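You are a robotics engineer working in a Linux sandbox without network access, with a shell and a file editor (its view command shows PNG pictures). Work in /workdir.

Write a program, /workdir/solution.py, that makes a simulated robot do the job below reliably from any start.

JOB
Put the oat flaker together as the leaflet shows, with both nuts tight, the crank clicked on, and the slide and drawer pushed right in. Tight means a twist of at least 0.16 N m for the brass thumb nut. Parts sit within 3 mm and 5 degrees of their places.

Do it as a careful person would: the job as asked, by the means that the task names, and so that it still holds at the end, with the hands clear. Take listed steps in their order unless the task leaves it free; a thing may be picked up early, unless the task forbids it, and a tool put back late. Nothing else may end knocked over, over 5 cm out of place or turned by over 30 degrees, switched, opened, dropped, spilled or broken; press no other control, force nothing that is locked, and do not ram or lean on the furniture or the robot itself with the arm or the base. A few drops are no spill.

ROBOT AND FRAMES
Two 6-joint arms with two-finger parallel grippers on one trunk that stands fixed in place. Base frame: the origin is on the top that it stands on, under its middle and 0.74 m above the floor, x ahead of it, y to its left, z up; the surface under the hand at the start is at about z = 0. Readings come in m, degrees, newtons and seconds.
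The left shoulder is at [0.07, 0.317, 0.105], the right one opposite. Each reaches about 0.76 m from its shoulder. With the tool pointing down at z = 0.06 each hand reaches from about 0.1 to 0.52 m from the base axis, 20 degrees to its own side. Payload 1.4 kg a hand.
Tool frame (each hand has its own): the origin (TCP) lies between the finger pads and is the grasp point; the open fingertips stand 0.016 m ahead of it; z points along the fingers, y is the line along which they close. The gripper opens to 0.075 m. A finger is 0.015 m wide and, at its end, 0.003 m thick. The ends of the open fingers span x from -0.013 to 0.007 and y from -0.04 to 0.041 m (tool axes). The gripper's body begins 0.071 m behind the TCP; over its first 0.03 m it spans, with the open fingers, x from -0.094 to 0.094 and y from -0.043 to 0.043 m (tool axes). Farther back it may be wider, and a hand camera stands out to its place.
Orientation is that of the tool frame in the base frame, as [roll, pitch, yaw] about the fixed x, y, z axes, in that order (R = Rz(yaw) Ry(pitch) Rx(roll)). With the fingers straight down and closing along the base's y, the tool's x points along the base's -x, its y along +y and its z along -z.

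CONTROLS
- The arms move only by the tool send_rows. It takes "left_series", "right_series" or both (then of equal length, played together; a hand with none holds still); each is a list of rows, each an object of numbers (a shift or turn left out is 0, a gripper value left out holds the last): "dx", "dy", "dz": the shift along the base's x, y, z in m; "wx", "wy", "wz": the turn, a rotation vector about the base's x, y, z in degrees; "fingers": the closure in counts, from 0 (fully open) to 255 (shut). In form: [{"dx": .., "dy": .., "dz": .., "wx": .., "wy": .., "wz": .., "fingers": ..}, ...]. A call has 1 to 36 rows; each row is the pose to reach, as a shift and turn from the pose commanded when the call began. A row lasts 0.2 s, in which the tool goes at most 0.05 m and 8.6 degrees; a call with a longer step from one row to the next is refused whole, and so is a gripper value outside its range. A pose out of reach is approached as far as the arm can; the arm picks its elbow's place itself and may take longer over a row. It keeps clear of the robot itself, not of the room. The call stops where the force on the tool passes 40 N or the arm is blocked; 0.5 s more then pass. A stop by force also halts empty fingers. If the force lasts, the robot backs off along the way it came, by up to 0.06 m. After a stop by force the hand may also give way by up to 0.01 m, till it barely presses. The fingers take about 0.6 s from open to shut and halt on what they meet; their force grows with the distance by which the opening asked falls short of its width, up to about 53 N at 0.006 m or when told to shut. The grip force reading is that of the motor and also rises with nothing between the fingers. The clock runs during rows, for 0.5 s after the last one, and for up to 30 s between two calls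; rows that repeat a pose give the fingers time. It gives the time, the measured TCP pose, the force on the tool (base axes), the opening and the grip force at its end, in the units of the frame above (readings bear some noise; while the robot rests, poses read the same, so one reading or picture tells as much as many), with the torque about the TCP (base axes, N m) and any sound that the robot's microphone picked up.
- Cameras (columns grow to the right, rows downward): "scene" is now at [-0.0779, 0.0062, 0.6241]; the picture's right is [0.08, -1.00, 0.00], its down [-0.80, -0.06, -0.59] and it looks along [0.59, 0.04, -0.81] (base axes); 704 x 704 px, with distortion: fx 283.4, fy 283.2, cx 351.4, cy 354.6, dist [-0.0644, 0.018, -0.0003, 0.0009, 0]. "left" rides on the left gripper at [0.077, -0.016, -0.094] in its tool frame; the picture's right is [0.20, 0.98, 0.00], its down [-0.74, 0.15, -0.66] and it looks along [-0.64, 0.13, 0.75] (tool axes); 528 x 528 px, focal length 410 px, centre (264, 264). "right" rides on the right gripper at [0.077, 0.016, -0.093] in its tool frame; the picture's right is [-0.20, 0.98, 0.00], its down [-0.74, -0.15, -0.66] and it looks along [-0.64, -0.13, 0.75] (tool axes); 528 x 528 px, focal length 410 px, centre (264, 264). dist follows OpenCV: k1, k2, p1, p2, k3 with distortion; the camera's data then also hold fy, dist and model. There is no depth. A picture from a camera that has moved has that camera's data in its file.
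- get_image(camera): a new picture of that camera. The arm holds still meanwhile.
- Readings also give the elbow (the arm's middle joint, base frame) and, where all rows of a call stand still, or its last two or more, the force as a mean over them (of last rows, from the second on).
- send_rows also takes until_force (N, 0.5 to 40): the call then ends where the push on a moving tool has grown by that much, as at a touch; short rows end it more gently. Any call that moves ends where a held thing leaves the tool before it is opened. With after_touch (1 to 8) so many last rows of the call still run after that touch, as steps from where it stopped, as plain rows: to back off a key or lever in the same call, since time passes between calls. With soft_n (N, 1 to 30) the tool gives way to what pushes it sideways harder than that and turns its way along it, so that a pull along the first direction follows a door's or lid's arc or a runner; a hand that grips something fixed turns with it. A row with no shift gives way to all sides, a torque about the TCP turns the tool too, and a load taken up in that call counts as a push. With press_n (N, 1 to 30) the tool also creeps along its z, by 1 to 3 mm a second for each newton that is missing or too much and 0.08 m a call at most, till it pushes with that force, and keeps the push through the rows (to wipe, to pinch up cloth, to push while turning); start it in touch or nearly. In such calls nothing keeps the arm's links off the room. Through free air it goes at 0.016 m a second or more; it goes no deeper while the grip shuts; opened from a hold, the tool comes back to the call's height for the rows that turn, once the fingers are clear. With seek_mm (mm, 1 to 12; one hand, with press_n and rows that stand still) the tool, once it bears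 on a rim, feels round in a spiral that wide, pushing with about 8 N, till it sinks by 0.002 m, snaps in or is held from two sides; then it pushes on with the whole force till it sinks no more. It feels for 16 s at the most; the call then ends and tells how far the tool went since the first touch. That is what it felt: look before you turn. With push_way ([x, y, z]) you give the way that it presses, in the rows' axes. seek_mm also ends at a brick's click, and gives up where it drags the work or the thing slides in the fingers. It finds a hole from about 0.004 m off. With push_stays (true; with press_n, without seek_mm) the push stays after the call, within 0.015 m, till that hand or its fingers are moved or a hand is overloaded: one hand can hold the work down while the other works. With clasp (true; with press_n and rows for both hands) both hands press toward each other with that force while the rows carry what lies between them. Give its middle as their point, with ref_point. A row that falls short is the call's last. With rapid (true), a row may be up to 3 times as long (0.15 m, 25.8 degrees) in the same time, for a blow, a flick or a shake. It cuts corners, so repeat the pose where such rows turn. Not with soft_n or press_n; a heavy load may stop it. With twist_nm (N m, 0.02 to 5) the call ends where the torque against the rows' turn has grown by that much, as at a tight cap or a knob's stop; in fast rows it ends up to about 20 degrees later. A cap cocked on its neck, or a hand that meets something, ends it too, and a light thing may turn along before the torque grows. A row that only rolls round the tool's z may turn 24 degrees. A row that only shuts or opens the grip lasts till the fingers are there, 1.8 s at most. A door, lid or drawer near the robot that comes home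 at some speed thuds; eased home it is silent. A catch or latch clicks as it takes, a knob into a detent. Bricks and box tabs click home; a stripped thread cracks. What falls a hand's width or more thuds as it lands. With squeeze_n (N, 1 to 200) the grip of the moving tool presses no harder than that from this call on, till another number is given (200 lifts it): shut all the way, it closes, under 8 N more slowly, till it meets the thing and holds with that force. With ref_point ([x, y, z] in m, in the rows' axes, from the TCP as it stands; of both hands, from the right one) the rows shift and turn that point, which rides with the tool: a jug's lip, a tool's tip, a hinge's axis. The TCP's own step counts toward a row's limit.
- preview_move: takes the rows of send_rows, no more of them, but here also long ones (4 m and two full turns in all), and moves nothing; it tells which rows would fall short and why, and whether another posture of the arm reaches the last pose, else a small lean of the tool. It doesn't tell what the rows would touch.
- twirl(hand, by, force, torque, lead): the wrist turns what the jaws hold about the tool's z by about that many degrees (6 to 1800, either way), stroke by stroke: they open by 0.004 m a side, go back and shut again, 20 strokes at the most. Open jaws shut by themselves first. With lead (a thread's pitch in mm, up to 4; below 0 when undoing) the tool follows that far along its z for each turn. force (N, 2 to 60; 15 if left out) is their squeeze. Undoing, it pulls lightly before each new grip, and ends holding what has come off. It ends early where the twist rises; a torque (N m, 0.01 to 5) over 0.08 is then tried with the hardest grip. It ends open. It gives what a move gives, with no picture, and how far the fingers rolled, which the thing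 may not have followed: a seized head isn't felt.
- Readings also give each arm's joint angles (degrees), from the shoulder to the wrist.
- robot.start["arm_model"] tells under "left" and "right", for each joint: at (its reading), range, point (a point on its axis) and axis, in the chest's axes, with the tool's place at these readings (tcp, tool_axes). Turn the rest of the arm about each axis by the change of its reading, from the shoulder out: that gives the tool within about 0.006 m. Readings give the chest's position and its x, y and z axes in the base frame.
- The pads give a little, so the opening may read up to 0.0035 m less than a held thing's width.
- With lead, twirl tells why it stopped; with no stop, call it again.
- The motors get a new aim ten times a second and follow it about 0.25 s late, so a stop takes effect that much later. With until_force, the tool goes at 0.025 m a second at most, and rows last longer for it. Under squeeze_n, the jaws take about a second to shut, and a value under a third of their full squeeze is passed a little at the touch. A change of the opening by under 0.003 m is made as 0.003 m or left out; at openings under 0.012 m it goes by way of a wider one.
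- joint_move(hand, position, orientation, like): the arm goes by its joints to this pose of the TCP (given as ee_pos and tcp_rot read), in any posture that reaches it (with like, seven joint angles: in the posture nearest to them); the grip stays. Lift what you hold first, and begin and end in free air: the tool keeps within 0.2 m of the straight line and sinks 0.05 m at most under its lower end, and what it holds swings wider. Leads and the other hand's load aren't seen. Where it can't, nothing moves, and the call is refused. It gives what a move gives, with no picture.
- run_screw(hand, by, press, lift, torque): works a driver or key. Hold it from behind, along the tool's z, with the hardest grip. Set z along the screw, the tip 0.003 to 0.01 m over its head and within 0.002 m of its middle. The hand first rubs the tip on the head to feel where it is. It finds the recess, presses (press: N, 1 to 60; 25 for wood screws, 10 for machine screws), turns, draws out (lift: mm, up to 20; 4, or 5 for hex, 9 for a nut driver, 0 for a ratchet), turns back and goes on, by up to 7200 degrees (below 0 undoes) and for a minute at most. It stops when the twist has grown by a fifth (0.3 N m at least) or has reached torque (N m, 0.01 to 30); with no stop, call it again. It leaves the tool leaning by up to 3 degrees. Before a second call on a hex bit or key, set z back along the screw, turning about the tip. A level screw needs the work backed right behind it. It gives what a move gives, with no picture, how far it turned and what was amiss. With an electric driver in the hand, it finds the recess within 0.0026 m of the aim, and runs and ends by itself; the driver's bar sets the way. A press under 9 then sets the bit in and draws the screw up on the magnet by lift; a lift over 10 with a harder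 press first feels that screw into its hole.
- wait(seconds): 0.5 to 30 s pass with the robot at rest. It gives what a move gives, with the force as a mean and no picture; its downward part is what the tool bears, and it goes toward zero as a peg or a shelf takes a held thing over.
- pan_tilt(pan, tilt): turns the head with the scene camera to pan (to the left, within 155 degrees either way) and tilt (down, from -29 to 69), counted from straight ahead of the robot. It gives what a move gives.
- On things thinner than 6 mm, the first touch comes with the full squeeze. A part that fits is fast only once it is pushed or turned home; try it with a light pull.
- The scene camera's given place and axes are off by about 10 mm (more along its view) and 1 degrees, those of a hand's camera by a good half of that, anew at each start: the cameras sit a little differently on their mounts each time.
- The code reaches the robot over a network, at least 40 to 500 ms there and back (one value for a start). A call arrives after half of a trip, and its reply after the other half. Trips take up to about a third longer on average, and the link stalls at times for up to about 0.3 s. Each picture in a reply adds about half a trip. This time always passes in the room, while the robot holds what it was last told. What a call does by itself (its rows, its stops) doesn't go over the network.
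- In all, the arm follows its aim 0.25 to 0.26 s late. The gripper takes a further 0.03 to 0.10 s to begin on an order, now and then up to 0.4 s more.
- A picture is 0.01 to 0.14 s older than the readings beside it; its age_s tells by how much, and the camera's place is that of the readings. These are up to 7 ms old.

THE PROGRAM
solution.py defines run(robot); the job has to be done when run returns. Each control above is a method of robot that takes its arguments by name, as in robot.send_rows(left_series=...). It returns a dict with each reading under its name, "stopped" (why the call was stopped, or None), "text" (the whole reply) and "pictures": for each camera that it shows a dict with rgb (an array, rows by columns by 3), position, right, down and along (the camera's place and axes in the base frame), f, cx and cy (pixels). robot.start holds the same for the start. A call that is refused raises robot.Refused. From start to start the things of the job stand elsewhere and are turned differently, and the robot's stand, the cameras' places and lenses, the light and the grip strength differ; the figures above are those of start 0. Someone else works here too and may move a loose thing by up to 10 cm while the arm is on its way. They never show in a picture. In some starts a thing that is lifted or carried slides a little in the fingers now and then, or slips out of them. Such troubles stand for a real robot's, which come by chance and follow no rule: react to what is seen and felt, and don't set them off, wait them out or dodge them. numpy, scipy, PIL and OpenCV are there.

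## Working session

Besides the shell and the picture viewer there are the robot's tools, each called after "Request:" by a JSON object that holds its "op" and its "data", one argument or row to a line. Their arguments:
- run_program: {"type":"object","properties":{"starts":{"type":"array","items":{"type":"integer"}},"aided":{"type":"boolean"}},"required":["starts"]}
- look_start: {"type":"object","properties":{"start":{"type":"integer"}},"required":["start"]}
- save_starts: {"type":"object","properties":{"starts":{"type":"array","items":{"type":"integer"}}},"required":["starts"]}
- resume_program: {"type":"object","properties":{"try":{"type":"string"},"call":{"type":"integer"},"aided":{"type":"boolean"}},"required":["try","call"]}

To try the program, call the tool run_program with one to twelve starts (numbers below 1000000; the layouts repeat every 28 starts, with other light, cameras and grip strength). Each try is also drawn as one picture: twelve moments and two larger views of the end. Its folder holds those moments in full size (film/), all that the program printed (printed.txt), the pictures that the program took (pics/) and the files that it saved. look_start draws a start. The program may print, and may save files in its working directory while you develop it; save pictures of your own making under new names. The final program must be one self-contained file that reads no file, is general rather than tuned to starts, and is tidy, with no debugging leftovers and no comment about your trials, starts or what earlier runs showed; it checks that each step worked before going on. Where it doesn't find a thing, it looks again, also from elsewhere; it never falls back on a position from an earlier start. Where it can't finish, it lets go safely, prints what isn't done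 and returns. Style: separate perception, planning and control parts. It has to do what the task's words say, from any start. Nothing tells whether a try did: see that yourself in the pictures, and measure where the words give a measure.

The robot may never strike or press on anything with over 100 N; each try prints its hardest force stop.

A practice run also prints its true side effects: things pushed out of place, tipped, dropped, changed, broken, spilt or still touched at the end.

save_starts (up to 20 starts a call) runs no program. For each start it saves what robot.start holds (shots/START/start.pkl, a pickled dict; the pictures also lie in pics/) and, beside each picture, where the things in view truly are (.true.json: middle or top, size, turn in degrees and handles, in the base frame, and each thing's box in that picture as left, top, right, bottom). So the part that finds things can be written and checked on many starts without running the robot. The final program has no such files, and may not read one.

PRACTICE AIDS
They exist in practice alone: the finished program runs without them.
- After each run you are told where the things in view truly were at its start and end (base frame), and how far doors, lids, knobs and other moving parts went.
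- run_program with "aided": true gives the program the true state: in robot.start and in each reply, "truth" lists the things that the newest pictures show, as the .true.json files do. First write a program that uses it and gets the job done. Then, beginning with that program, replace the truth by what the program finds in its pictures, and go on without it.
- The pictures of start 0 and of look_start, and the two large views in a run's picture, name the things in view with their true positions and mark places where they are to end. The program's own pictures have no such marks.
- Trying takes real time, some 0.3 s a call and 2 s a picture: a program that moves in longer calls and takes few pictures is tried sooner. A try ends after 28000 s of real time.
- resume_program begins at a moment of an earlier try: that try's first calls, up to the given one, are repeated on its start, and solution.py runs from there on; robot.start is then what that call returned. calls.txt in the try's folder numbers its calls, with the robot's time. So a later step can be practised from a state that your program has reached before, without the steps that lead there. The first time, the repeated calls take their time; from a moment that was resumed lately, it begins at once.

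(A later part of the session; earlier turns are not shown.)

Request:
{"op": "run_program", "data": {
  "starts": [120,121,122,123,124,125,126,127,128,129,130,131]
}}

```text
start 120: the program ran to its end; ended at 1472 s after 870 calls; force stops 0; side effects: none; picture: runs/067_start120/film.png
truly, at the start (base frame, m): bronze bush middle [0.437, 0.125, 0.011], turned -43.0 degrees; bronze bush middle [0.449, 0.473, 0.011], turned 40.0 degrees; bronze bush middle [0.451, -0.136, 0.011], turned -96.0 degrees; bronze bush middle [0.384, 0.405, 0.011], turned 69.0 degrees; long roller middle [0.393, 0.259, 0.024], turned 160.0 degrees; short roller middle [0.453, 0.244, 0.024], turned -20.0 degrees; clear guard middle [0.236, 0.263, 0.035], turned -60.0 degrees; bearing clamp middle [0.293, 0.396, 0.012], turned -78.0 degrees; clear guard middle [0.277, 0.288, 0.035], turned -60.0 degrees; bearing clamp middle [0.28, 0.518, 0.012], turned 121.0 degrees; oat hopper middle [0.589, -0.246, 0.056], turned -78.0 degrees; feed slide middle [0.38, -0.26, 0.009], turned -100.0 degrees; hopper lid middle [0.472, -0.437, 0.02], turned -170.0 degrees; flake drawer middle [0.294, -0.432, 0.029], turned -138.0 degrees; brass thumb nut middle [0.243, -0.241, 0.008], turned -57.0 degrees; brass thumb nut middle [0.188, -0.235, 0.008], turned -80.0 degrees
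truly, at the end (base frame, m): bronze bush middle [0.366, 0.051, 0.119], turned 90.0 degrees; long roller middle [0.335, -0.007, 0.118], turned 0.0 degrees; short roller middle [0.366, 0.0, 0.118], turned 180.0 degrees; bearing clamp middle [0.35, 0.052, 0.136], turned -90.0 degrees; clear guard middle [0.312, 0.0, 0.108], turned -90.0 degrees; bearing clamp middle [0.35, -0.051, 0.136], turned 89.0 degrees; oat hopper middle [0.35, 0.001, 0.188], turned -90.0 degrees; feed slide middle [0.339, 0.002, 0.167], turned -90.0 degrees; hopper lid middle [0.349, 0.0, 0.257], turned -90.0 degrees; flake drawer middle [0.33, -0.001, 0.047], turned -90.0 degrees; brass thumb nut middle [0.35, 0.051, 0.156], turned -46.0 degrees; brass thumb nut middle [0.35, -0.051, 0.156], turned -101.0 degrees; flaker crank middle [0.336, -0.116, 0.081], turned 1.0 degrees; follower middle [0.275, -0.975, 0.02], turned -90.0 degrees
The flaker is put together.

start 121: the program ran to its end; ended at 1696 s after 875 calls; force stops 0; side effects: none; picture: runs/067_start121/film.png
truly, at the start (base frame, m): bronze bush middle [0.431, -0.014, 0.011], turned 15.0 degrees; bronze bush middle [0.305, 0.279, 0.011], turned -137.0 degrees; bronze bush middle [0.151, 0.254, 0.011], turned -170.0 degrees; long roller middle [0.403, 0.285, 0.024], turned -160.0 degrees; short roller middle [0.46, 0.312, 0.024], turned 20.0 degrees; clear guard middle [0.253, 0.402, 0.035], turned -111.0 degrees; bearing clamp middle [0.448, 0.46, 0.012], turned 14.0 degrees; clear guard middle [0.298, 0.385, 0.035], turned -111.0 degrees; bearing clamp middle [0.14, 0.491, 0.012], turned -150.0 degrees; oat hopper middle [0.597, 0.061, 0.056], turned 45.0 degrees; feed slide middle [0.284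, -0.229, 0.009], turned 54.0 degrees; hopper lid middle [0.508, -0.235, 0.02], turned 66.0 degrees; flake drawer middle [0.309, -0.385, 0.029], turned 5.0 degrees; brass thumb nut middle [0.188, 0.101, 0.008], turned -28.0 degrees; brass thumb nut middle [0.192, 0.002, 0.008], turned 96.0 degrees; flaker crank middle [0.283, -0.03, 0.01], turned -25.0 degrees
truly, at the end (base frame, m): bronze bush middle [0.335, 0.049, 0.119], turned -90.0 degrees; bronze bush middle [0.365, 0.049, 0.119], turned -90.0 degrees; long roller middle [0.334, 0.095, 0.118], turned 1.0 degrees; short roller middle [0.365, 0.101, 0.118], turned 0.0 degrees; clear guard middle [0.312, 0.1, 0.108], turned 90.0 degrees; bearing clamp middle [0.35, 0.151, 0.136], turned -90.0 degrees; bearing clamp middle [0.349, 0.049, 0.136], turned 90.0 degrees; oat hopper middle [0.35, 0.099, 0.188], turned -90.0 degrees; feed slide middle [0.338, 0.098, 0.167], turned -90.0 degrees; hopper lid middle [0.35, 0.098, 0.257], turned 90.0 degrees; flake drawer middle [0.33, 0.099, 0.047], turned -90.0 degrees; brass thumb nut middle [0.35, 0.151, 0.156], turned 24.0 degrees; brass thumb nut middle [0.35, 0.049, 0.156], turned 144.0 degrees; flaker crank middle [0.336, -0.015, 0.081], turned 1.0 degrees; follower middle [0.275, -0.875, 0.02], turned -90.0 degrees; slotted block middle [0.272, 0.394, 0.009], turned -112.0 degrees
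The flaker is put together.

start 122: the program ran to its end; ended at 1368 s after 818 calls; force stops 0; side effects: none; picture: runs/067_start122/film.png
truly, at the start (base frame, m): bronze bush middle [0.413, 0.337, 0.011], turned -59.0 degrees; bronze bush middle [0.228, 0.097, 0.011], turned 179.0 degrees; bronze bush middle [0.478, -0.035, 0.011], turned -59.0 degrees; bronze bush middle [0.197, 0.0, 0.011], turned 48.0 degrees; long roller middle [0.454, 0.15, 0.024], turned -174.0 degrees; short roller middle [0.516, 0.162, 0.024], turned 6.0 degrees; clear guard middle [0.33, 0.237, 0.035], turned -79.0 degrees; clear guard middle [0.377, 0.247, 0.035], turned -79.0 degrees; bearing clamp middle [0.498, 0.338, 0.012], turned 158.0 degrees; oat hopper middle [0.492, -0.168, 0.056], turned 150.0 degrees; feed slide middle [0.211, -0.377, 0.009], turned -71.0 degrees; hopper lid middle [0.466, -0.366, 0.02], turned -93.0 degrees; flake drawer middle [0.256, -0.542, 0.029], turned -48.0 degrees; brass thumb nut middle [0.092, -0.085, 0.008], turned -55.0 degrees; brass thumb nut middle [0.282, -0.11, 0.008], turned 71.0 degrees; flaker crank middle [0.33, -0.2, 0.01], turned -2.0 degrees
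truly, at the end (base frame, m): bronze bush middle [0.335, -0.051, 0.119], turned -89.0 degrees; bronze bush middle [0.334, 0.051, 0.119], turned -90.0 degrees; bronze bush middle [0.365, 0.051, 0.119], turned 90.0 degrees; bronze bush middle [0.365, -0.051, 0.119], turned -90.0 degrees; long roller middle [0.335, -0.006, 0.119], turned 1.0 degrees; short roller middle [0.365, 0.0, 0.118], turned 0.0 degrees; clear guard middle [0.323, 0.236, 0.035], turned -79.0 degrees; bearing clamp middle [0.152, 0.38, 0.012], turned -161.0 degrees; clear guard middle [0.369, 0.245, 0.035], turned -79.0 degrees; bearing clamp middle [0.498, 0.338, 0.012], turned 158.0 degrees; oat hopper middle [0.492, -0.168, 0.056], turned 150.0 degrees; feed slide middle [0.211, -0.377, 0.009], turned -71.0 degrees; hopper lid middle [0.466, -0.366, 0.02], turned -93.0 degrees; flake drawer middle [0.256, -0.542, 0.029], turned -48.0 degrees; brass thumb nut middle [0.092, -0.085, 0.008], turned -55.0 degrees; brass thumb nut middle [0.282, -0.11, 0.008], turned 71.0 degrees
Gave up: the guard does not go in.
Not done: back guard, front guard, left clamp, right clamp, left nut, right nut, crank, hopper, slide, drawer, lid.

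start 123: the program ran to its end; ended at 1528 s after 907 calls; force stops 0; side effects: none; picture: runs/067_start123/film.png
truly, at the start (base frame, m): bronze bush middle [0.309, 0.017, 0.011], turned -19.0 degrees; bronze bush middle [0.221, 0.162, 0.011], turned -131.0 degrees; bronze bush middle [0.311, 0.292, 0.011], turned 97.0 degrees; bronze bush middle [0.189, -0.083, 0.011], turned 166.0 degrees; long roller middle [0.445, 0.142, 0.024], turned 177.0 degrees; short roller middle [0.508, 0.144, 0.024], turned -3.0 degrees; clear guard middle [0.328, 0.192, 0.035], turned -107.0 degrees; bearing clamp middle [0.487, 0.301, 0.012], turned 40.0 degrees; clear guard middle [0.374, 0.179, 0.035], turned -107.0 degrees; bearing clamp middle [0.085, 0.141, 0.012], turned 100.0 degrees; oat hopper middle [0.612, -0.171, 0.056], turned 150.0 degrees; feed slide middle [0.403, -0.39, 0.009], turned -144.0 degrees; hopper lid middle [0.59, -0.439, 0.02], turned -69.0 degrees; flake drawer middle [0.193, -0.479, 0.029], turned 145.0 degrees; brass thumb nut middle [0.205, -0.232, 0.008], turned -34.0 degrees; brass thumb nut middle [0.235, -0.179, 0.008], turned -16.0 degrees
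truly, at the end (base frame, m): bronze bush middle [0.365, -0.049, 0.119], turned -90.0 degrees; bronze bush middle [0.335, -0.049, 0.119], turned 90.0 degrees; long roller middle [0.335, -0.105, 0.118], turned 0.0 degrees; short roller middle [0.365, -0.1, 0.118], turned 0.0 degrees; clear guard middle [0.312, -0.1, 0.108], turned -90.0 degrees; bearing clamp middle [0.35, -0.151, 0.136], turned -90.0 degrees; bearing clamp middle [0.35, -0.049, 0.136], turned 90.0 degrees; oat hopper middle [0.35, -0.099, 0.188], turned -90.0 degrees; feed slide middle [0.339, -0.099, 0.167], turned -90.0 degrees; hopper lid middle [0.35, -0.099, 0.257], turned 0.0 degrees; flake drawer middle [0.33, -0.099, 0.047], turned -90.0 degrees; brass thumb nut middle [0.35, -0.049, 0.156], turned 13.0 degrees; flaker crank middle [0.334, -0.215, 0.081], turned -180.0 degrees
The flaker is put together.

start 124: the program ran to its end; ended at 5274 s after 2628 calls; force stops 0; side effects: none; picture: runs/067_start124/film.png
truly, at the start (base frame, m): bronze bush middle [0.101, 0.066, 0.011], turned -95.0 degrees; bronze bush middle [0.474, -0.126, 0.011], turned -31.0 degrees; bronze bush middle [0.233, 0.14, 0.011], turned 89.0 degrees; bronze bush middle [0.234, 0.067, 0.011], turned 81.0 degrees; long roller middle [0.403, 0.058, 0.024], turned -145.0 degrees; short roller middle [0.451, 0.098, 0.024], turned 35.0 degrees; clear guard middle [0.365, 0.296, 0.035], turned -79.0 degrees; bearing clamp middle [0.19, 0.229, 0.012], turned -107.0 degrees; clear guard middle [0.412, 0.306, 0.035], turned -79.0 degrees; bearing clamp middle [0.489, 0.359, 0.012], turned -132.0 degrees; oat hopper middle [0.592, -0.155, 0.056], turned -119.0 degrees; feed slide middle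 [0.338, -0.345, 0.009], turned 100.0 degrees; hopper lid middle [0.582, -0.341, 0.02], turned -35.0 degrees; flake drawer middle [0.382, -0.509, 0.029], turned -126.0 degrees; brass thumb nut middle [0.149, -0.184, 0.008], turned 10.0 degrees; flaker crank middle [0.294, -0.246, 0.01], turned -9.0 degrees
truly, at the end (base frame, m): bronze bush middle [0.335, -0.151, 0.119], turned -90.0 degrees; bronze bush middle [0.366, -0.049, 0.119], turned -90.0 degrees; bronze bush middle [0.335, -0.049, 0.119], turned 90.0 degrees; bronze bush middle [0.365, -0.151, 0.119], turned 90.0 degrees; long roller middle [0.335, -0.105, 0.118], turned 0.0 degrees; short roller middle [0.365, -0.101, 0.118], turned 0.0 degrees; bearing clamp middle [0.35, -0.048, 0.136], turned -91.0 degrees; clear guard middle [0.312, -0.1, 0.108], turned -90.0 degrees; bearing clamp middle [0.349, -0.151, 0.136], turned -90.0 degrees; oat hopper middle [0.351, -0.101, 0.188], turned -90.0 degrees; feed slide middle [0.334, -0.102, 0.167], turned -90.0 degrees; hopper lid middle [0.582, -0.341, 0.02], turned -35.0 degrees; flake drawer middle [0.261, -0.1, 0.043], turned -90.0 degrees; brass thumb nut middle [0.35, -0.049, 0.156], turned 55.0 degrees; brass thumb nut middle [0.35, -0.151, 0.156], turned 9.0 degrees; flaker crank middle [0.336, -0.215, 0.081], turned 1.0 degrees
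Gave up: no drawer is to be found.
Not done: drawer, lid.

start 125: the program ran to its end; ended at 1560 s after 870 calls; force stops 0; side effects: none; picture: runs/067_start125/film.png
truly, at the start (base frame, m): bronze bush middle [0.219, 0.042, 0.011], turned 91.0 degrees; bronze bush middle [0.295, 0.146, 0.011], turned -124.0 degrees; bronze bush middle [0.273, 0.378, 0.011], turned 135.0 degrees; bronze bush middle [0.443, -0.021, 0.011], turned -45.0 degrees; long roller middle [0.432, 0.161, 0.024], turned -180.0 degrees; short roller middle [0.494, 0.167, 0.024], turned 0.0 degrees; clear guard middle [0.19, 0.23, 0.035], turned -121.0 degrees; bearing clamp middle [0.337, 0.287, 0.012], turned 112.0 degrees; clear guard middle [0.231, 0.205, 0.035], turned -121.0 degrees; bearing clamp middle [0.4, 0.358, 0.012], turned 110.0 degrees; oat hopper middle [0.495, -0.298, 0.056], turned -173.0 degrees; feed slide middle [0.197, -0.317, 0.009], turned -57.0 degrees; hopper lid middle [0.437, -0.522, 0.02], turned -17.0 degrees; flake drawer middle [0.139, -0.477, 0.029], turned 83.0 degrees; brass thumb nut middle [0.214, -0.157, 0.008], turned -56.0 degrees; brass thumb nut middle [0.156, -0.238, 0.008], turned -135.0 degrees
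truly, at the end (base frame, m): bronze bush middle [0.335, -0.049, 0.119], turned -90.0 degrees; long roller middle [0.335, -0.105, 0.118], turned 0.0 degrees; short roller middle [0.365, -0.101, 0.118], turned 0.0 degrees; clear guard middle [0.312, -0.1, 0.108], turned -90.0 degrees; bearing clamp middle [0.35, -0.049, 0.136], turned 90.0 degrees; bearing clamp middle [0.35, -0.151, 0.136], turned 90.0 degrees; oat hopper middle [0.35, -0.099, 0.188], turned -90.0 degrees; feed slide middle [0.339, -0.098, 0.167], turned -90.0 degrees; hopper lid middle [0.351, -0.098, 0.257], turned 90.0 degrees; flake drawer middle [0.33, -0.1, 0.047], turned -90.0 degrees; brass thumb nut middle [0.35, -0.049, 0.156], turned -2.0 degrees; flaker crank middle [0.333, -0.215, 0.081], turned 179.0 degrees
The flaker is put together.

start 126: the program ran to its end; ended at 1507 s after 833 calls; force stops 0; side effects: none; picture: runs/067_start126/film.png
truly, at the start (base frame, m): bronze bush middle [0.221, 0.018, 0.011], turned 155.0 degrees; bronze bush middle [0.202, 0.104, 0.011], turned -105.0 degrees; bronze bush middle [0.518, 0.112, 0.011], turned -46.0 degrees; bronze bush middle [0.54, 0.027, 0.011], turned 53.0 degrees; long roller middle [0.399, 0.228, 0.024], turned -151.0 degrees; short roller middle [0.45, 0.264, 0.024], turned 29.0 degrees; clear guard middle [0.228, 0.275, 0.035], turned -73.0 degrees; bearing clamp middle [0.458, 0.476, 0.012], turned -67.0 degrees; clear guard middle [0.274, 0.289, 0.035], turned -73.0 degrees; bearing clamp middle [0.357, 0.47, 0.012], turned -175.0 degrees; oat hopper middle [0.609, -0.094, 0.056], turned -157.0 degrees; feed slide middle [0.304, -0.319, 0.009], turned -170.0 degrees; hopper lid middle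 [0.482, -0.366, 0.02], turned -90.0 degrees; flake drawer middle [0.168, -0.423, 0.029], turned 47.0 degrees; brass thumb nut middle [0.191, -0.055, 0.008], turned 87.0 degrees; brass thumb nut middle [0.111, -0.17, 0.008], turned 59.0 degrees
truly, at the end (base frame, m): bronze bush middle [0.365, 0.051, 0.119], turned -90.0 degrees; long roller middle [0.335, -0.005, 0.118], turned 0.0 degrees; short roller middle [0.365, 0.001, 0.118], turned 0.0 degrees; clear guard middle [0.312, 0.0, 0.108], turned -90.0 degrees; bearing clamp middle [0.35, -0.05, 0.136], turned -90.0 degrees; bearing clamp middle [0.349, 0.05, 0.136], turned 91.0 degrees; oat hopper middle [0.35, 0.0, 0.188], turned -90.0 degrees; feed slide middle [0.339, -0.001, 0.167], turned -90.0 degrees; hopper lid middle [0.349, -0.001, 0.257], turned 0.0 degrees; flake drawer middle [0.33, -0.001, 0.047], turned -90.0 degrees; brass thumb nut middle [0.35, 0.051, 0.156], turned 130.0 degrees; brass thumb nut middle [0.35, -0.051, 0.156], turned 88.0 degrees; flaker crank middle [0.336, -0.115, 0.081], turned 1.0 degrees; follower middle [0.275, -0.975, 0.02], turned -90.0 degrees
The flaker is put together.

start 127: the program ran to its end; ended at 1810 s after 919 calls; force stops 0; side effects: none; picture: runs/067_start127/film.png
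truly, at the start (base frame, m): bronze bush middle [0.202, 0.216, 0.011], turned 31.0 degrees; bronze bush middle [0.555, -0.074, 0.011], turned -51.0 degrees; bronze bush middle [0.427, -0.094, 0.011], turned 68.0 degrees; long roller middle [0.448, 0.132, 0.024], turned 178.0 degrees; short roller middle [0.511, 0.136, 0.024], turned -2.0 degrees; clear guard middle [0.287, 0.317, 0.035], turned -105.0 degrees; bearing clamp middle [0.496, 0.46, 0.012], turned -173.0 degrees; clear guard middle [0.334, 0.305, 0.035], turned -105.0 degrees; oat hopper middle [0.522, -0.21, 0.056], turned -176.0 degrees; feed slide middle [0.355, -0.268, 0.009], turned -58.0 degrees; hopper lid middle [0.477, -0.427, 0.02], turned -89.0 degrees; flake drawer middle [0.322, -0.419, 0.029], turned 29.0 degrees; brass thumb nut middle [0.149, -0.106, 0.008], turned 104.0 degrees; brass thumb nut middle [0.128, -0.191, 0.008], turned -50.0 degrees; flaker crank middle [0.332, -0.149, 0.01], turned -14.0 degrees; slotted block middle [0.311, 0.311, 0.009], turned -105.0 degrees
truly, at the end (base frame, m): bronze bush middle [0.365, 0.051, 0.119], turned 90.0 degrees; long roller middle [0.335, -0.006, 0.118], turned 0.0 degrees; short roller middle [0.365, 0.0, 0.118], turned 0.0 degrees; clear guard middle [0.312, 0.0, 0.108], turned 90.0 degrees; bearing clamp middle [0.35, -0.051, 0.136], turned 90.0 degrees; bearing clamp middle [0.35, 0.051, 0.136], turned 90.0 degrees; oat hopper middle [0.35, 0.0, 0.188], turned -90.0 degrees; feed slide middle [0.339, -0.001, 0.167], turned -89.0 degrees; hopper lid middle [0.35, -0.001, 0.257], turned 0.0 degrees; flake drawer middle [0.33, 0.0, 0.047], turned -90.0 degrees; brass thumb nut middle [0.35, 0.051, 0.156], turned 178.0 degrees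; brass thumb nut middle [0.35, -0.051, 0.156], turned 72.0 degrees; flaker crank middle [0.334, -0.116, 0.081], turned 178.0 degrees; follower middle [0.275, -0.975, 0.02], turned -90.0 degrees
The flaker is put together.

start 128: the program ran to its end; ended at 1395 s after 856 calls; force stops 0; side effects: none; picture: runs/067_start128/film.png
truly, at the start (base frame, m): bronze bush middle [0.162, 0.149, 0.011], turned 32.0 degrees; bronze bush middle [0.254, 0.206, 0.011], turned -108.0 degrees; bronze bush middle [0.468, 0.038, 0.011], turned 79.0 degrees; bronze bush middle [0.457, 0.405, 0.011], turned -159.0 degrees; long roller middle [0.434, 0.17, 0.024], turned -169.0 degrees; short roller middle [0.494, 0.188, 0.024], turned 11.0 degrees; clear guard middle [0.354, 0.324, 0.035], turned -90.0 degrees; bearing clamp middle [0.259, 0.35, 0.012], turned 135.0 degrees; clear guard middle [0.402, 0.324, 0.035], turned -90.0 degrees; oat hopper middle [0.461, -0.175, 0.056], turned -173.0 degrees; feed slide middle [0.321, -0.31, 0.009], turned 51.0 degrees; hopper lid middle [0.563, -0.343, 0.02], turned -79.0 degrees; flake drawer middle [0.283, -0.439, 0.029], turned -98.0 degrees; brass thumb nut middle [0.191, -0.179, 0.008], turned 128.0 degrees; brass thumb nut middle [0.164, -0.232, 0.008], turned -99.0 degrees; flaker crank middle [0.307, -0.202, 0.01], turned 3.0 degrees
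truly, at the end (base frame, m): bronze bush middle [0.365, 0.051, 0.119], turned 90.0 degrees; long roller middle [0.334, -0.005, 0.118], turned 0.0 degrees; short roller middle [0.365, 0.001, 0.118], turned 0.0 degrees; bearing clamp middle [0.349, 0.051, 0.136], turned 90.0 degrees; clear guard middle [0.312, 0.0, 0.108], turned 90.0 degrees; bearing clamp middle [0.349, -0.051, 0.136], turned -90.0 degrees; oat hopper middle [0.349, 0.0, 0.188], turned -90.0 degrees; feed slide middle [0.338, -0.001, 0.167], turned -90.0 degrees; hopper lid middle [0.349, -0.001, 0.257], turned 0.0 degrees; flake drawer middle [0.33, -0.001, 0.047], turned -90.0 degrees; brass thumb nut middle [0.35, 0.051, 0.156], turned -174.0 degrees; brass thumb nut middle [0.35, -0.051, 0.156], turned -36.0 degrees; flaker crank middle [0.334, -0.115, 0.081], turned 7.0 degrees; follower middle [0.275, -0.975, 0.02], turned -90.0 degrees
The flaker is put together.

start 129: the program ran to its end; ended at 1687 s after 919 calls; force stops 0; side effects: none; picture: runs/067_start129/film.png
truly, at the start (base frame, m): bronze bush middle [0.148, 0.212, 0.011], turned 77.0 degrees; bronze bush middle [0.202, 0.07, 0.011], turned 133.0 degrees; bronze bush middle [0.1, 0.018, 0.011], turned 116.0 degrees; bronze bush middle [0.279, 0.289, 0.011], turned -68.0 degrees; long roller middle [0.428, 0.155, 0.024], turned -147.0 degrees; short roller middle [0.477, 0.194, 0.024], turned 33.0 degrees; clear guard middle [0.377, 0.34, 0.035], turned -91.0 degrees; bearing clamp middle [0.25, 0.37, 0.012], turned -103.0 degrees; clear guard middle [0.425, 0.339, 0.035], turned -91.0 degrees; bearing clamp middle [0.251, 0.522, 0.012], turned -96.0 degrees; oat hopper middle [0.508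, -0.292, 0.056], turned 100.0 degrees; feed slide middle [0.214, -0.31, 0.009], turned 70.0 degrees; hopper lid middle [0.422, -0.459, 0.02], turned 109.0 degrees; flake drawer middle [0.217, -0.455, 0.029], turned 128.0 degrees; brass thumb nut middle [0.174, -0.173, 0.008], turned 46.0 degrees; brass thumb nut middle [0.269, -0.174, 0.008], turned -64.0 degrees
truly, at the end (base frame, m): bronze bush middle [0.366, 0.051, 0.119], turned -90.0 degrees; long roller middle [0.334, -0.006, 0.118], turned -1.0 degrees; short roller middle [0.365, 0.001, 0.119], turned 0.0 degrees; bearing clamp middle [0.351, 0.051, 0.136], turned -91.0 degrees; clear guard middle [0.312, 0.0, 0.108], turned -90.0 degrees; bearing clamp middle [0.35, -0.051, 0.136], turned -90.0 degrees; oat hopper middle [0.349, 0.001, 0.188], turned -90.0 degrees; feed slide middle [0.338, 0.001, 0.167], turned -90.0 degrees; hopper lid middle [0.349, 0.001, 0.257], turned 180.0 degrees; flake drawer middle [0.33, 0.001, 0.047], turned -90.0 degrees; brass thumb nut middle [0.35, -0.051, 0.156], turned 9.0 degrees; brass thumb nut middle [0.35, 0.051, 0.156], turned -22.0 degrees; flaker crank middle [0.333, -0.115, 0.081], turned 169.0 degrees
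The flaker is put together.

start 130: the program ran to its end; ended at 1497 s after 859 calls; force stops 1, the hardest at 47 N; side effects: none; picture: runs/067_start130/film.png
truly, at the start (base frame, m): bronze bush middle [0.093, 0.137, 0.011], turned 165.0 degrees; bronze bush middle [0.341, 0.38, 0.011], turned 108.0 degrees; bronze bush middle [0.319, 0.295, 0.011], turned -48.0 degrees; bronze bush middle [0.354, 0.079, 0.011], turned -24.0 degrees; long roller middle [0.449, 0.14, 0.024], turned 174.0 degrees; short roller middle [0.511, 0.139, 0.024], turned -6.0 degrees; clear guard middle [0.234, 0.155, 0.035], turned -100.0 degrees; bearing clamp middle [0.48, 0.311, 0.012], turned 81.0 degrees; clear guard middle [0.281, 0.147, 0.035], turned -100.0 degrees; bearing clamp middle [0.405, 0.351, 0.012], turned 26.0 degrees; oat hopper middle [0.571, -0.194, 0.056], turned -120.0 degrees; feed slide middle [0.27, -0.373, 0.009], turned 31.0 degrees; hopper lid middle [0.532, -0.426, 0.02], turned -116.0 degrees; flake drawer middle [0.357, -0.577, 0.029], turned 154.0 degrees; brass thumb nut middle [0.233, -0.094, 0.008], turned -36.0 degrees; brass thumb nut middle [0.184, -0.172, 0.008], turned 74.0 degrees
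truly, at the end (base frame, m): bronze bush middle [0.334, -0.049, 0.119], turned -90.0 degrees; bronze bush middle [0.365, -0.049, 0.119], turned -90.0 degrees; long roller middle [0.335, -0.105, 0.118], turned 1.0 degrees; short roller middle [0.365, -0.101, 0.118], turned 0.0 degrees; clear guard middle [0.312, -0.1, 0.108], turned -90.0 degrees; bearing clamp middle [0.35, -0.05, 0.136], turned 90.0 degrees; bearing clamp middle [0.35, -0.151, 0.136], turned 90.0 degrees; oat hopper middle [0.35, -0.1, 0.188], turned -90.0 degrees; feed slide middle [0.338, -0.099, 0.167], turned -90.0 degrees; hopper lid middle [0.35, -0.099, 0.257], turned 0.0 degrees; flake drawer middle [0.33, -0.099, 0.047], turned -90.0 degrees; brass thumb nut middle [0.35, -0.049, 0.156], turned -15.0 degrees; flaker crank middle [0.336, -0.215, 0.081], turned 2.0 degrees
The flaker is put together.

start 131: the program ran to its end; ended at 1847 s after 908 calls; force stops 0; side effects: none; picture: runs/067_start131/film.png
truly, at the start (base frame, m): bronze bush middle [0.294, 0.176, 0.011], turned -137.0 degrees; bronze bush middle [0.187, 0.132, 0.011], turned 37.0 degrees; bronze bush middle [0.252, 0.263, 0.011], turned -39.0 degrees; long roller middle [0.403, 0.271, 0.024], turned -180.0 degrees; short roller middle [0.465, 0.277, 0.024], turned 0.0 degrees; clear guard middle [0.263, 0.361, 0.035], turned -88.0 degrees; bearing clamp middle [0.498, 0.147, 0.012], turned 16.0 degrees; clear guard middle [0.311, 0.362, 0.035], turned -88.0 degrees; bearing clamp middle [0.392, 0.493, 0.012], turned -114.0 degrees; oat hopper middle [0.561, -0.115, 0.056], turned -142.0 degrees; feed slide middle [0.248, -0.282, 0.009], turned 160.0 degrees; hopper lid middle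 [0.554, -0.285, 0.02], turned -95.0 degrees; flake drawer middle [0.252, -0.497, 0.029], turned 86.0 degrees; brass thumb nut middle [0.229, -0.172, 0.008], turned -159.0 degrees; brass thumb nut middle [0.108, -0.19, 0.008], turned 137.0 degrees; flaker crank middle [0.396, -0.148, 0.01], turned 19.0 degrees
truly, at the end (base frame, m): bronze bush middle [0.365, 0.051, 0.119], turned -90.0 degrees; long roller middle [0.335, -0.005, 0.118], turned 1.0 degrees; short roller middle [0.365, 0.0, 0.118], turned 0.0 degrees; clear guard middle [0.312, 0.0, 0.108], turned 90.0 degrees; bearing clamp middle [0.349, 0.051, 0.136], turned 90.0 degrees; bearing clamp middle [0.35, -0.05, 0.136], turned -91.0 degrees; oat hopper middle [0.351, 0.0, 0.188], turned -90.0 degrees; feed slide middle [0.339, 0.0, 0.167], turned -90.0 degrees; hopper lid middle [0.35, 0.0, 0.257], turned 0.0 degrees; flake drawer middle [0.33, 0.001, 0.047], turned -90.0 degrees; brass thumb nut middle [0.35, 0.051, 0.156], turned -109.0 degrees; brass thumb nut middle [0.35, -0.051, 0.156], turned -98.0 degrees; flaker crank middle [0.336, -0.115, 0.081], turned 2.0 degrees; slotted block middle [0.283, 0.361, 0.009], turned -87.0 degrees; follower middle [0.275, -0.975, 0.02], turned -90.0 degrees
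The flaker is put together.
```

```bash
cd /workdir && cat dev/lg.sh && N=14 dev/lg.sh 067 'TROUBLE|BUG|no path|shove|retrace|leant|stopped in|SQUAR|rocked' 150
```

```text
#!/bin/bash
# lg.sh run-glob [regex] [width] [from-call] [to-call]: compact log
g=$1; [[ $g == *start* ]] || g="$g*"
for d in /workdir/runs/$g/; do echo "== $(basename $d)"; sed -E -e 's/ x \[\[.*//' -e 's/ r[0-9]+ c[0-9]+\]/]/' -e 's/array\(//g' -e 's/\]\)/]/g' -e 's/ +/ /g' -e 's/([0-9]\.[0-9])[0-9]{3,}/\1/g' $d/log.txt | grep -v ' sag ' | awk -v a=${4:-0} -v b=${5:-99999} '{ if ($0 ~ /^\[[0-9]+ /) n=substr($1,2)+0; if (n>=a && n<=b) print }' | grep -E "${2:-.}" | cut -c1-${3:-170} | awk '/ preview /{p++; if (p>2) next} !/ preview /{p=0} {print}' | head -${N:-45}; done
== 067_start120
[153 234s] call send_rows {} stopped: stopped in row 3 (left hand): the held thing left the tool; the commanded pose is now the measured one | stopped
[153 234s] TROUBLE front left bush an arm was stopped: stopped in row 3 (left hand): the held thing left the tool; the commanded pose is now the measu
== 067_start121
== 067_start122
[76 167s] shove bush [494.37 -36.51 10.54] [17.68 17.68 0. ] left [ 0.3 -0.3 -0.91]
[212 404s] TROUBLE front right bush the bush is no longer where it lay
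[360 629s] TROUBLE back guard the guard does not go in
[409 709s] TROUBLE back guard the guard does not go in
[458 788s] TROUBLE back guard the guard does not go in
[508 868s] TROUBLE back guard the guard does not go in
[557 948s] TROUBLE back guard the guard does not go in
[606 1027s] TROUBLE back guard the guard does not go in
[655 1107s] TROUBLE back guard the guard does not go in
[705 1187s] TROUBLE back guard the guard does not go in
[754 1266s] TROUBLE back guard the guard does not go in
[803 1345s] TROUBLE back guard the guard does not go in
== 067_start123
[381 540s] TROUBLE right clamp the clamp is no longer where it lay
[695 1203s] TROUBLE hopper the hand cannot get at the hopper
== 067_start124
[831 1357s] TROUBLE drawer the drawer is not in its place
[1196 2163s] TROUBLE drawer no drawer is to be found
[1377 2554s] TROUBLE drawer no drawer is to be found
[1555 2943s] TROUBLE drawer no drawer is to be found
[1733 3330s] TROUBLE drawer no drawer is to be found
[1911 3716s] TROUBLE drawer no drawer is to be found
[2091 4106s] TROUBLE drawer no drawer is to be found
[2269 4494s] TROUBLE drawer no drawer is to be found
[2447 4880s] TROUBLE drawer no drawer is to be found
[2625 5268s] TROUBLE drawer no drawer is to be found
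== 067_start125
[198 317s] rocked short 2.9
[595 1083s] TROUBLE crank the crank is no longer where it lay
[700 1266s] shove slide [ 181.92 -315.67 8.59] [63.64 63.64 0. ] right [-0.15 0.55 -0.82]
== 067_start126
== 067_start127
[83 168s] TROUBLE back left bush the hand cannot get at the bush
[864 1712s] TROUBLE drawer the drawer does not go right in
== 067_start128
== 067_start129
[595 1107s] call send_rows {} stopped: stopped in row 12 (right hand): the held thing left the tool; the commanded pose is now the measured one | stop
[595 1107s] TROUBLE right nut an arm was stopped: stopped in row 12 (right hand): the held thing left the tool; the commanded pose is now the measured
== 067_start130
[818 1436s] call send_rows {} stopped: stopped in row 26 (right hand): the force on the tool passed its limit at 47 N (the readings are from after the
[818 1436s] pushed 3 stopped in row 26 (right hand): the force on the tool passed its limit at 47 N (the readings are from after the stop); the comman
== 067_start131
[466 894s] call send_rows {} stopped: stopped in row 13 (left hand): the held thing left the tool; the commanded pose is now the measured one | stoppe
[466 894s] TROUBLE left nut an arm was stopped: stopped in row 13 (left hand): the held thing left the tool; the commanded pose is now the measured on
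```

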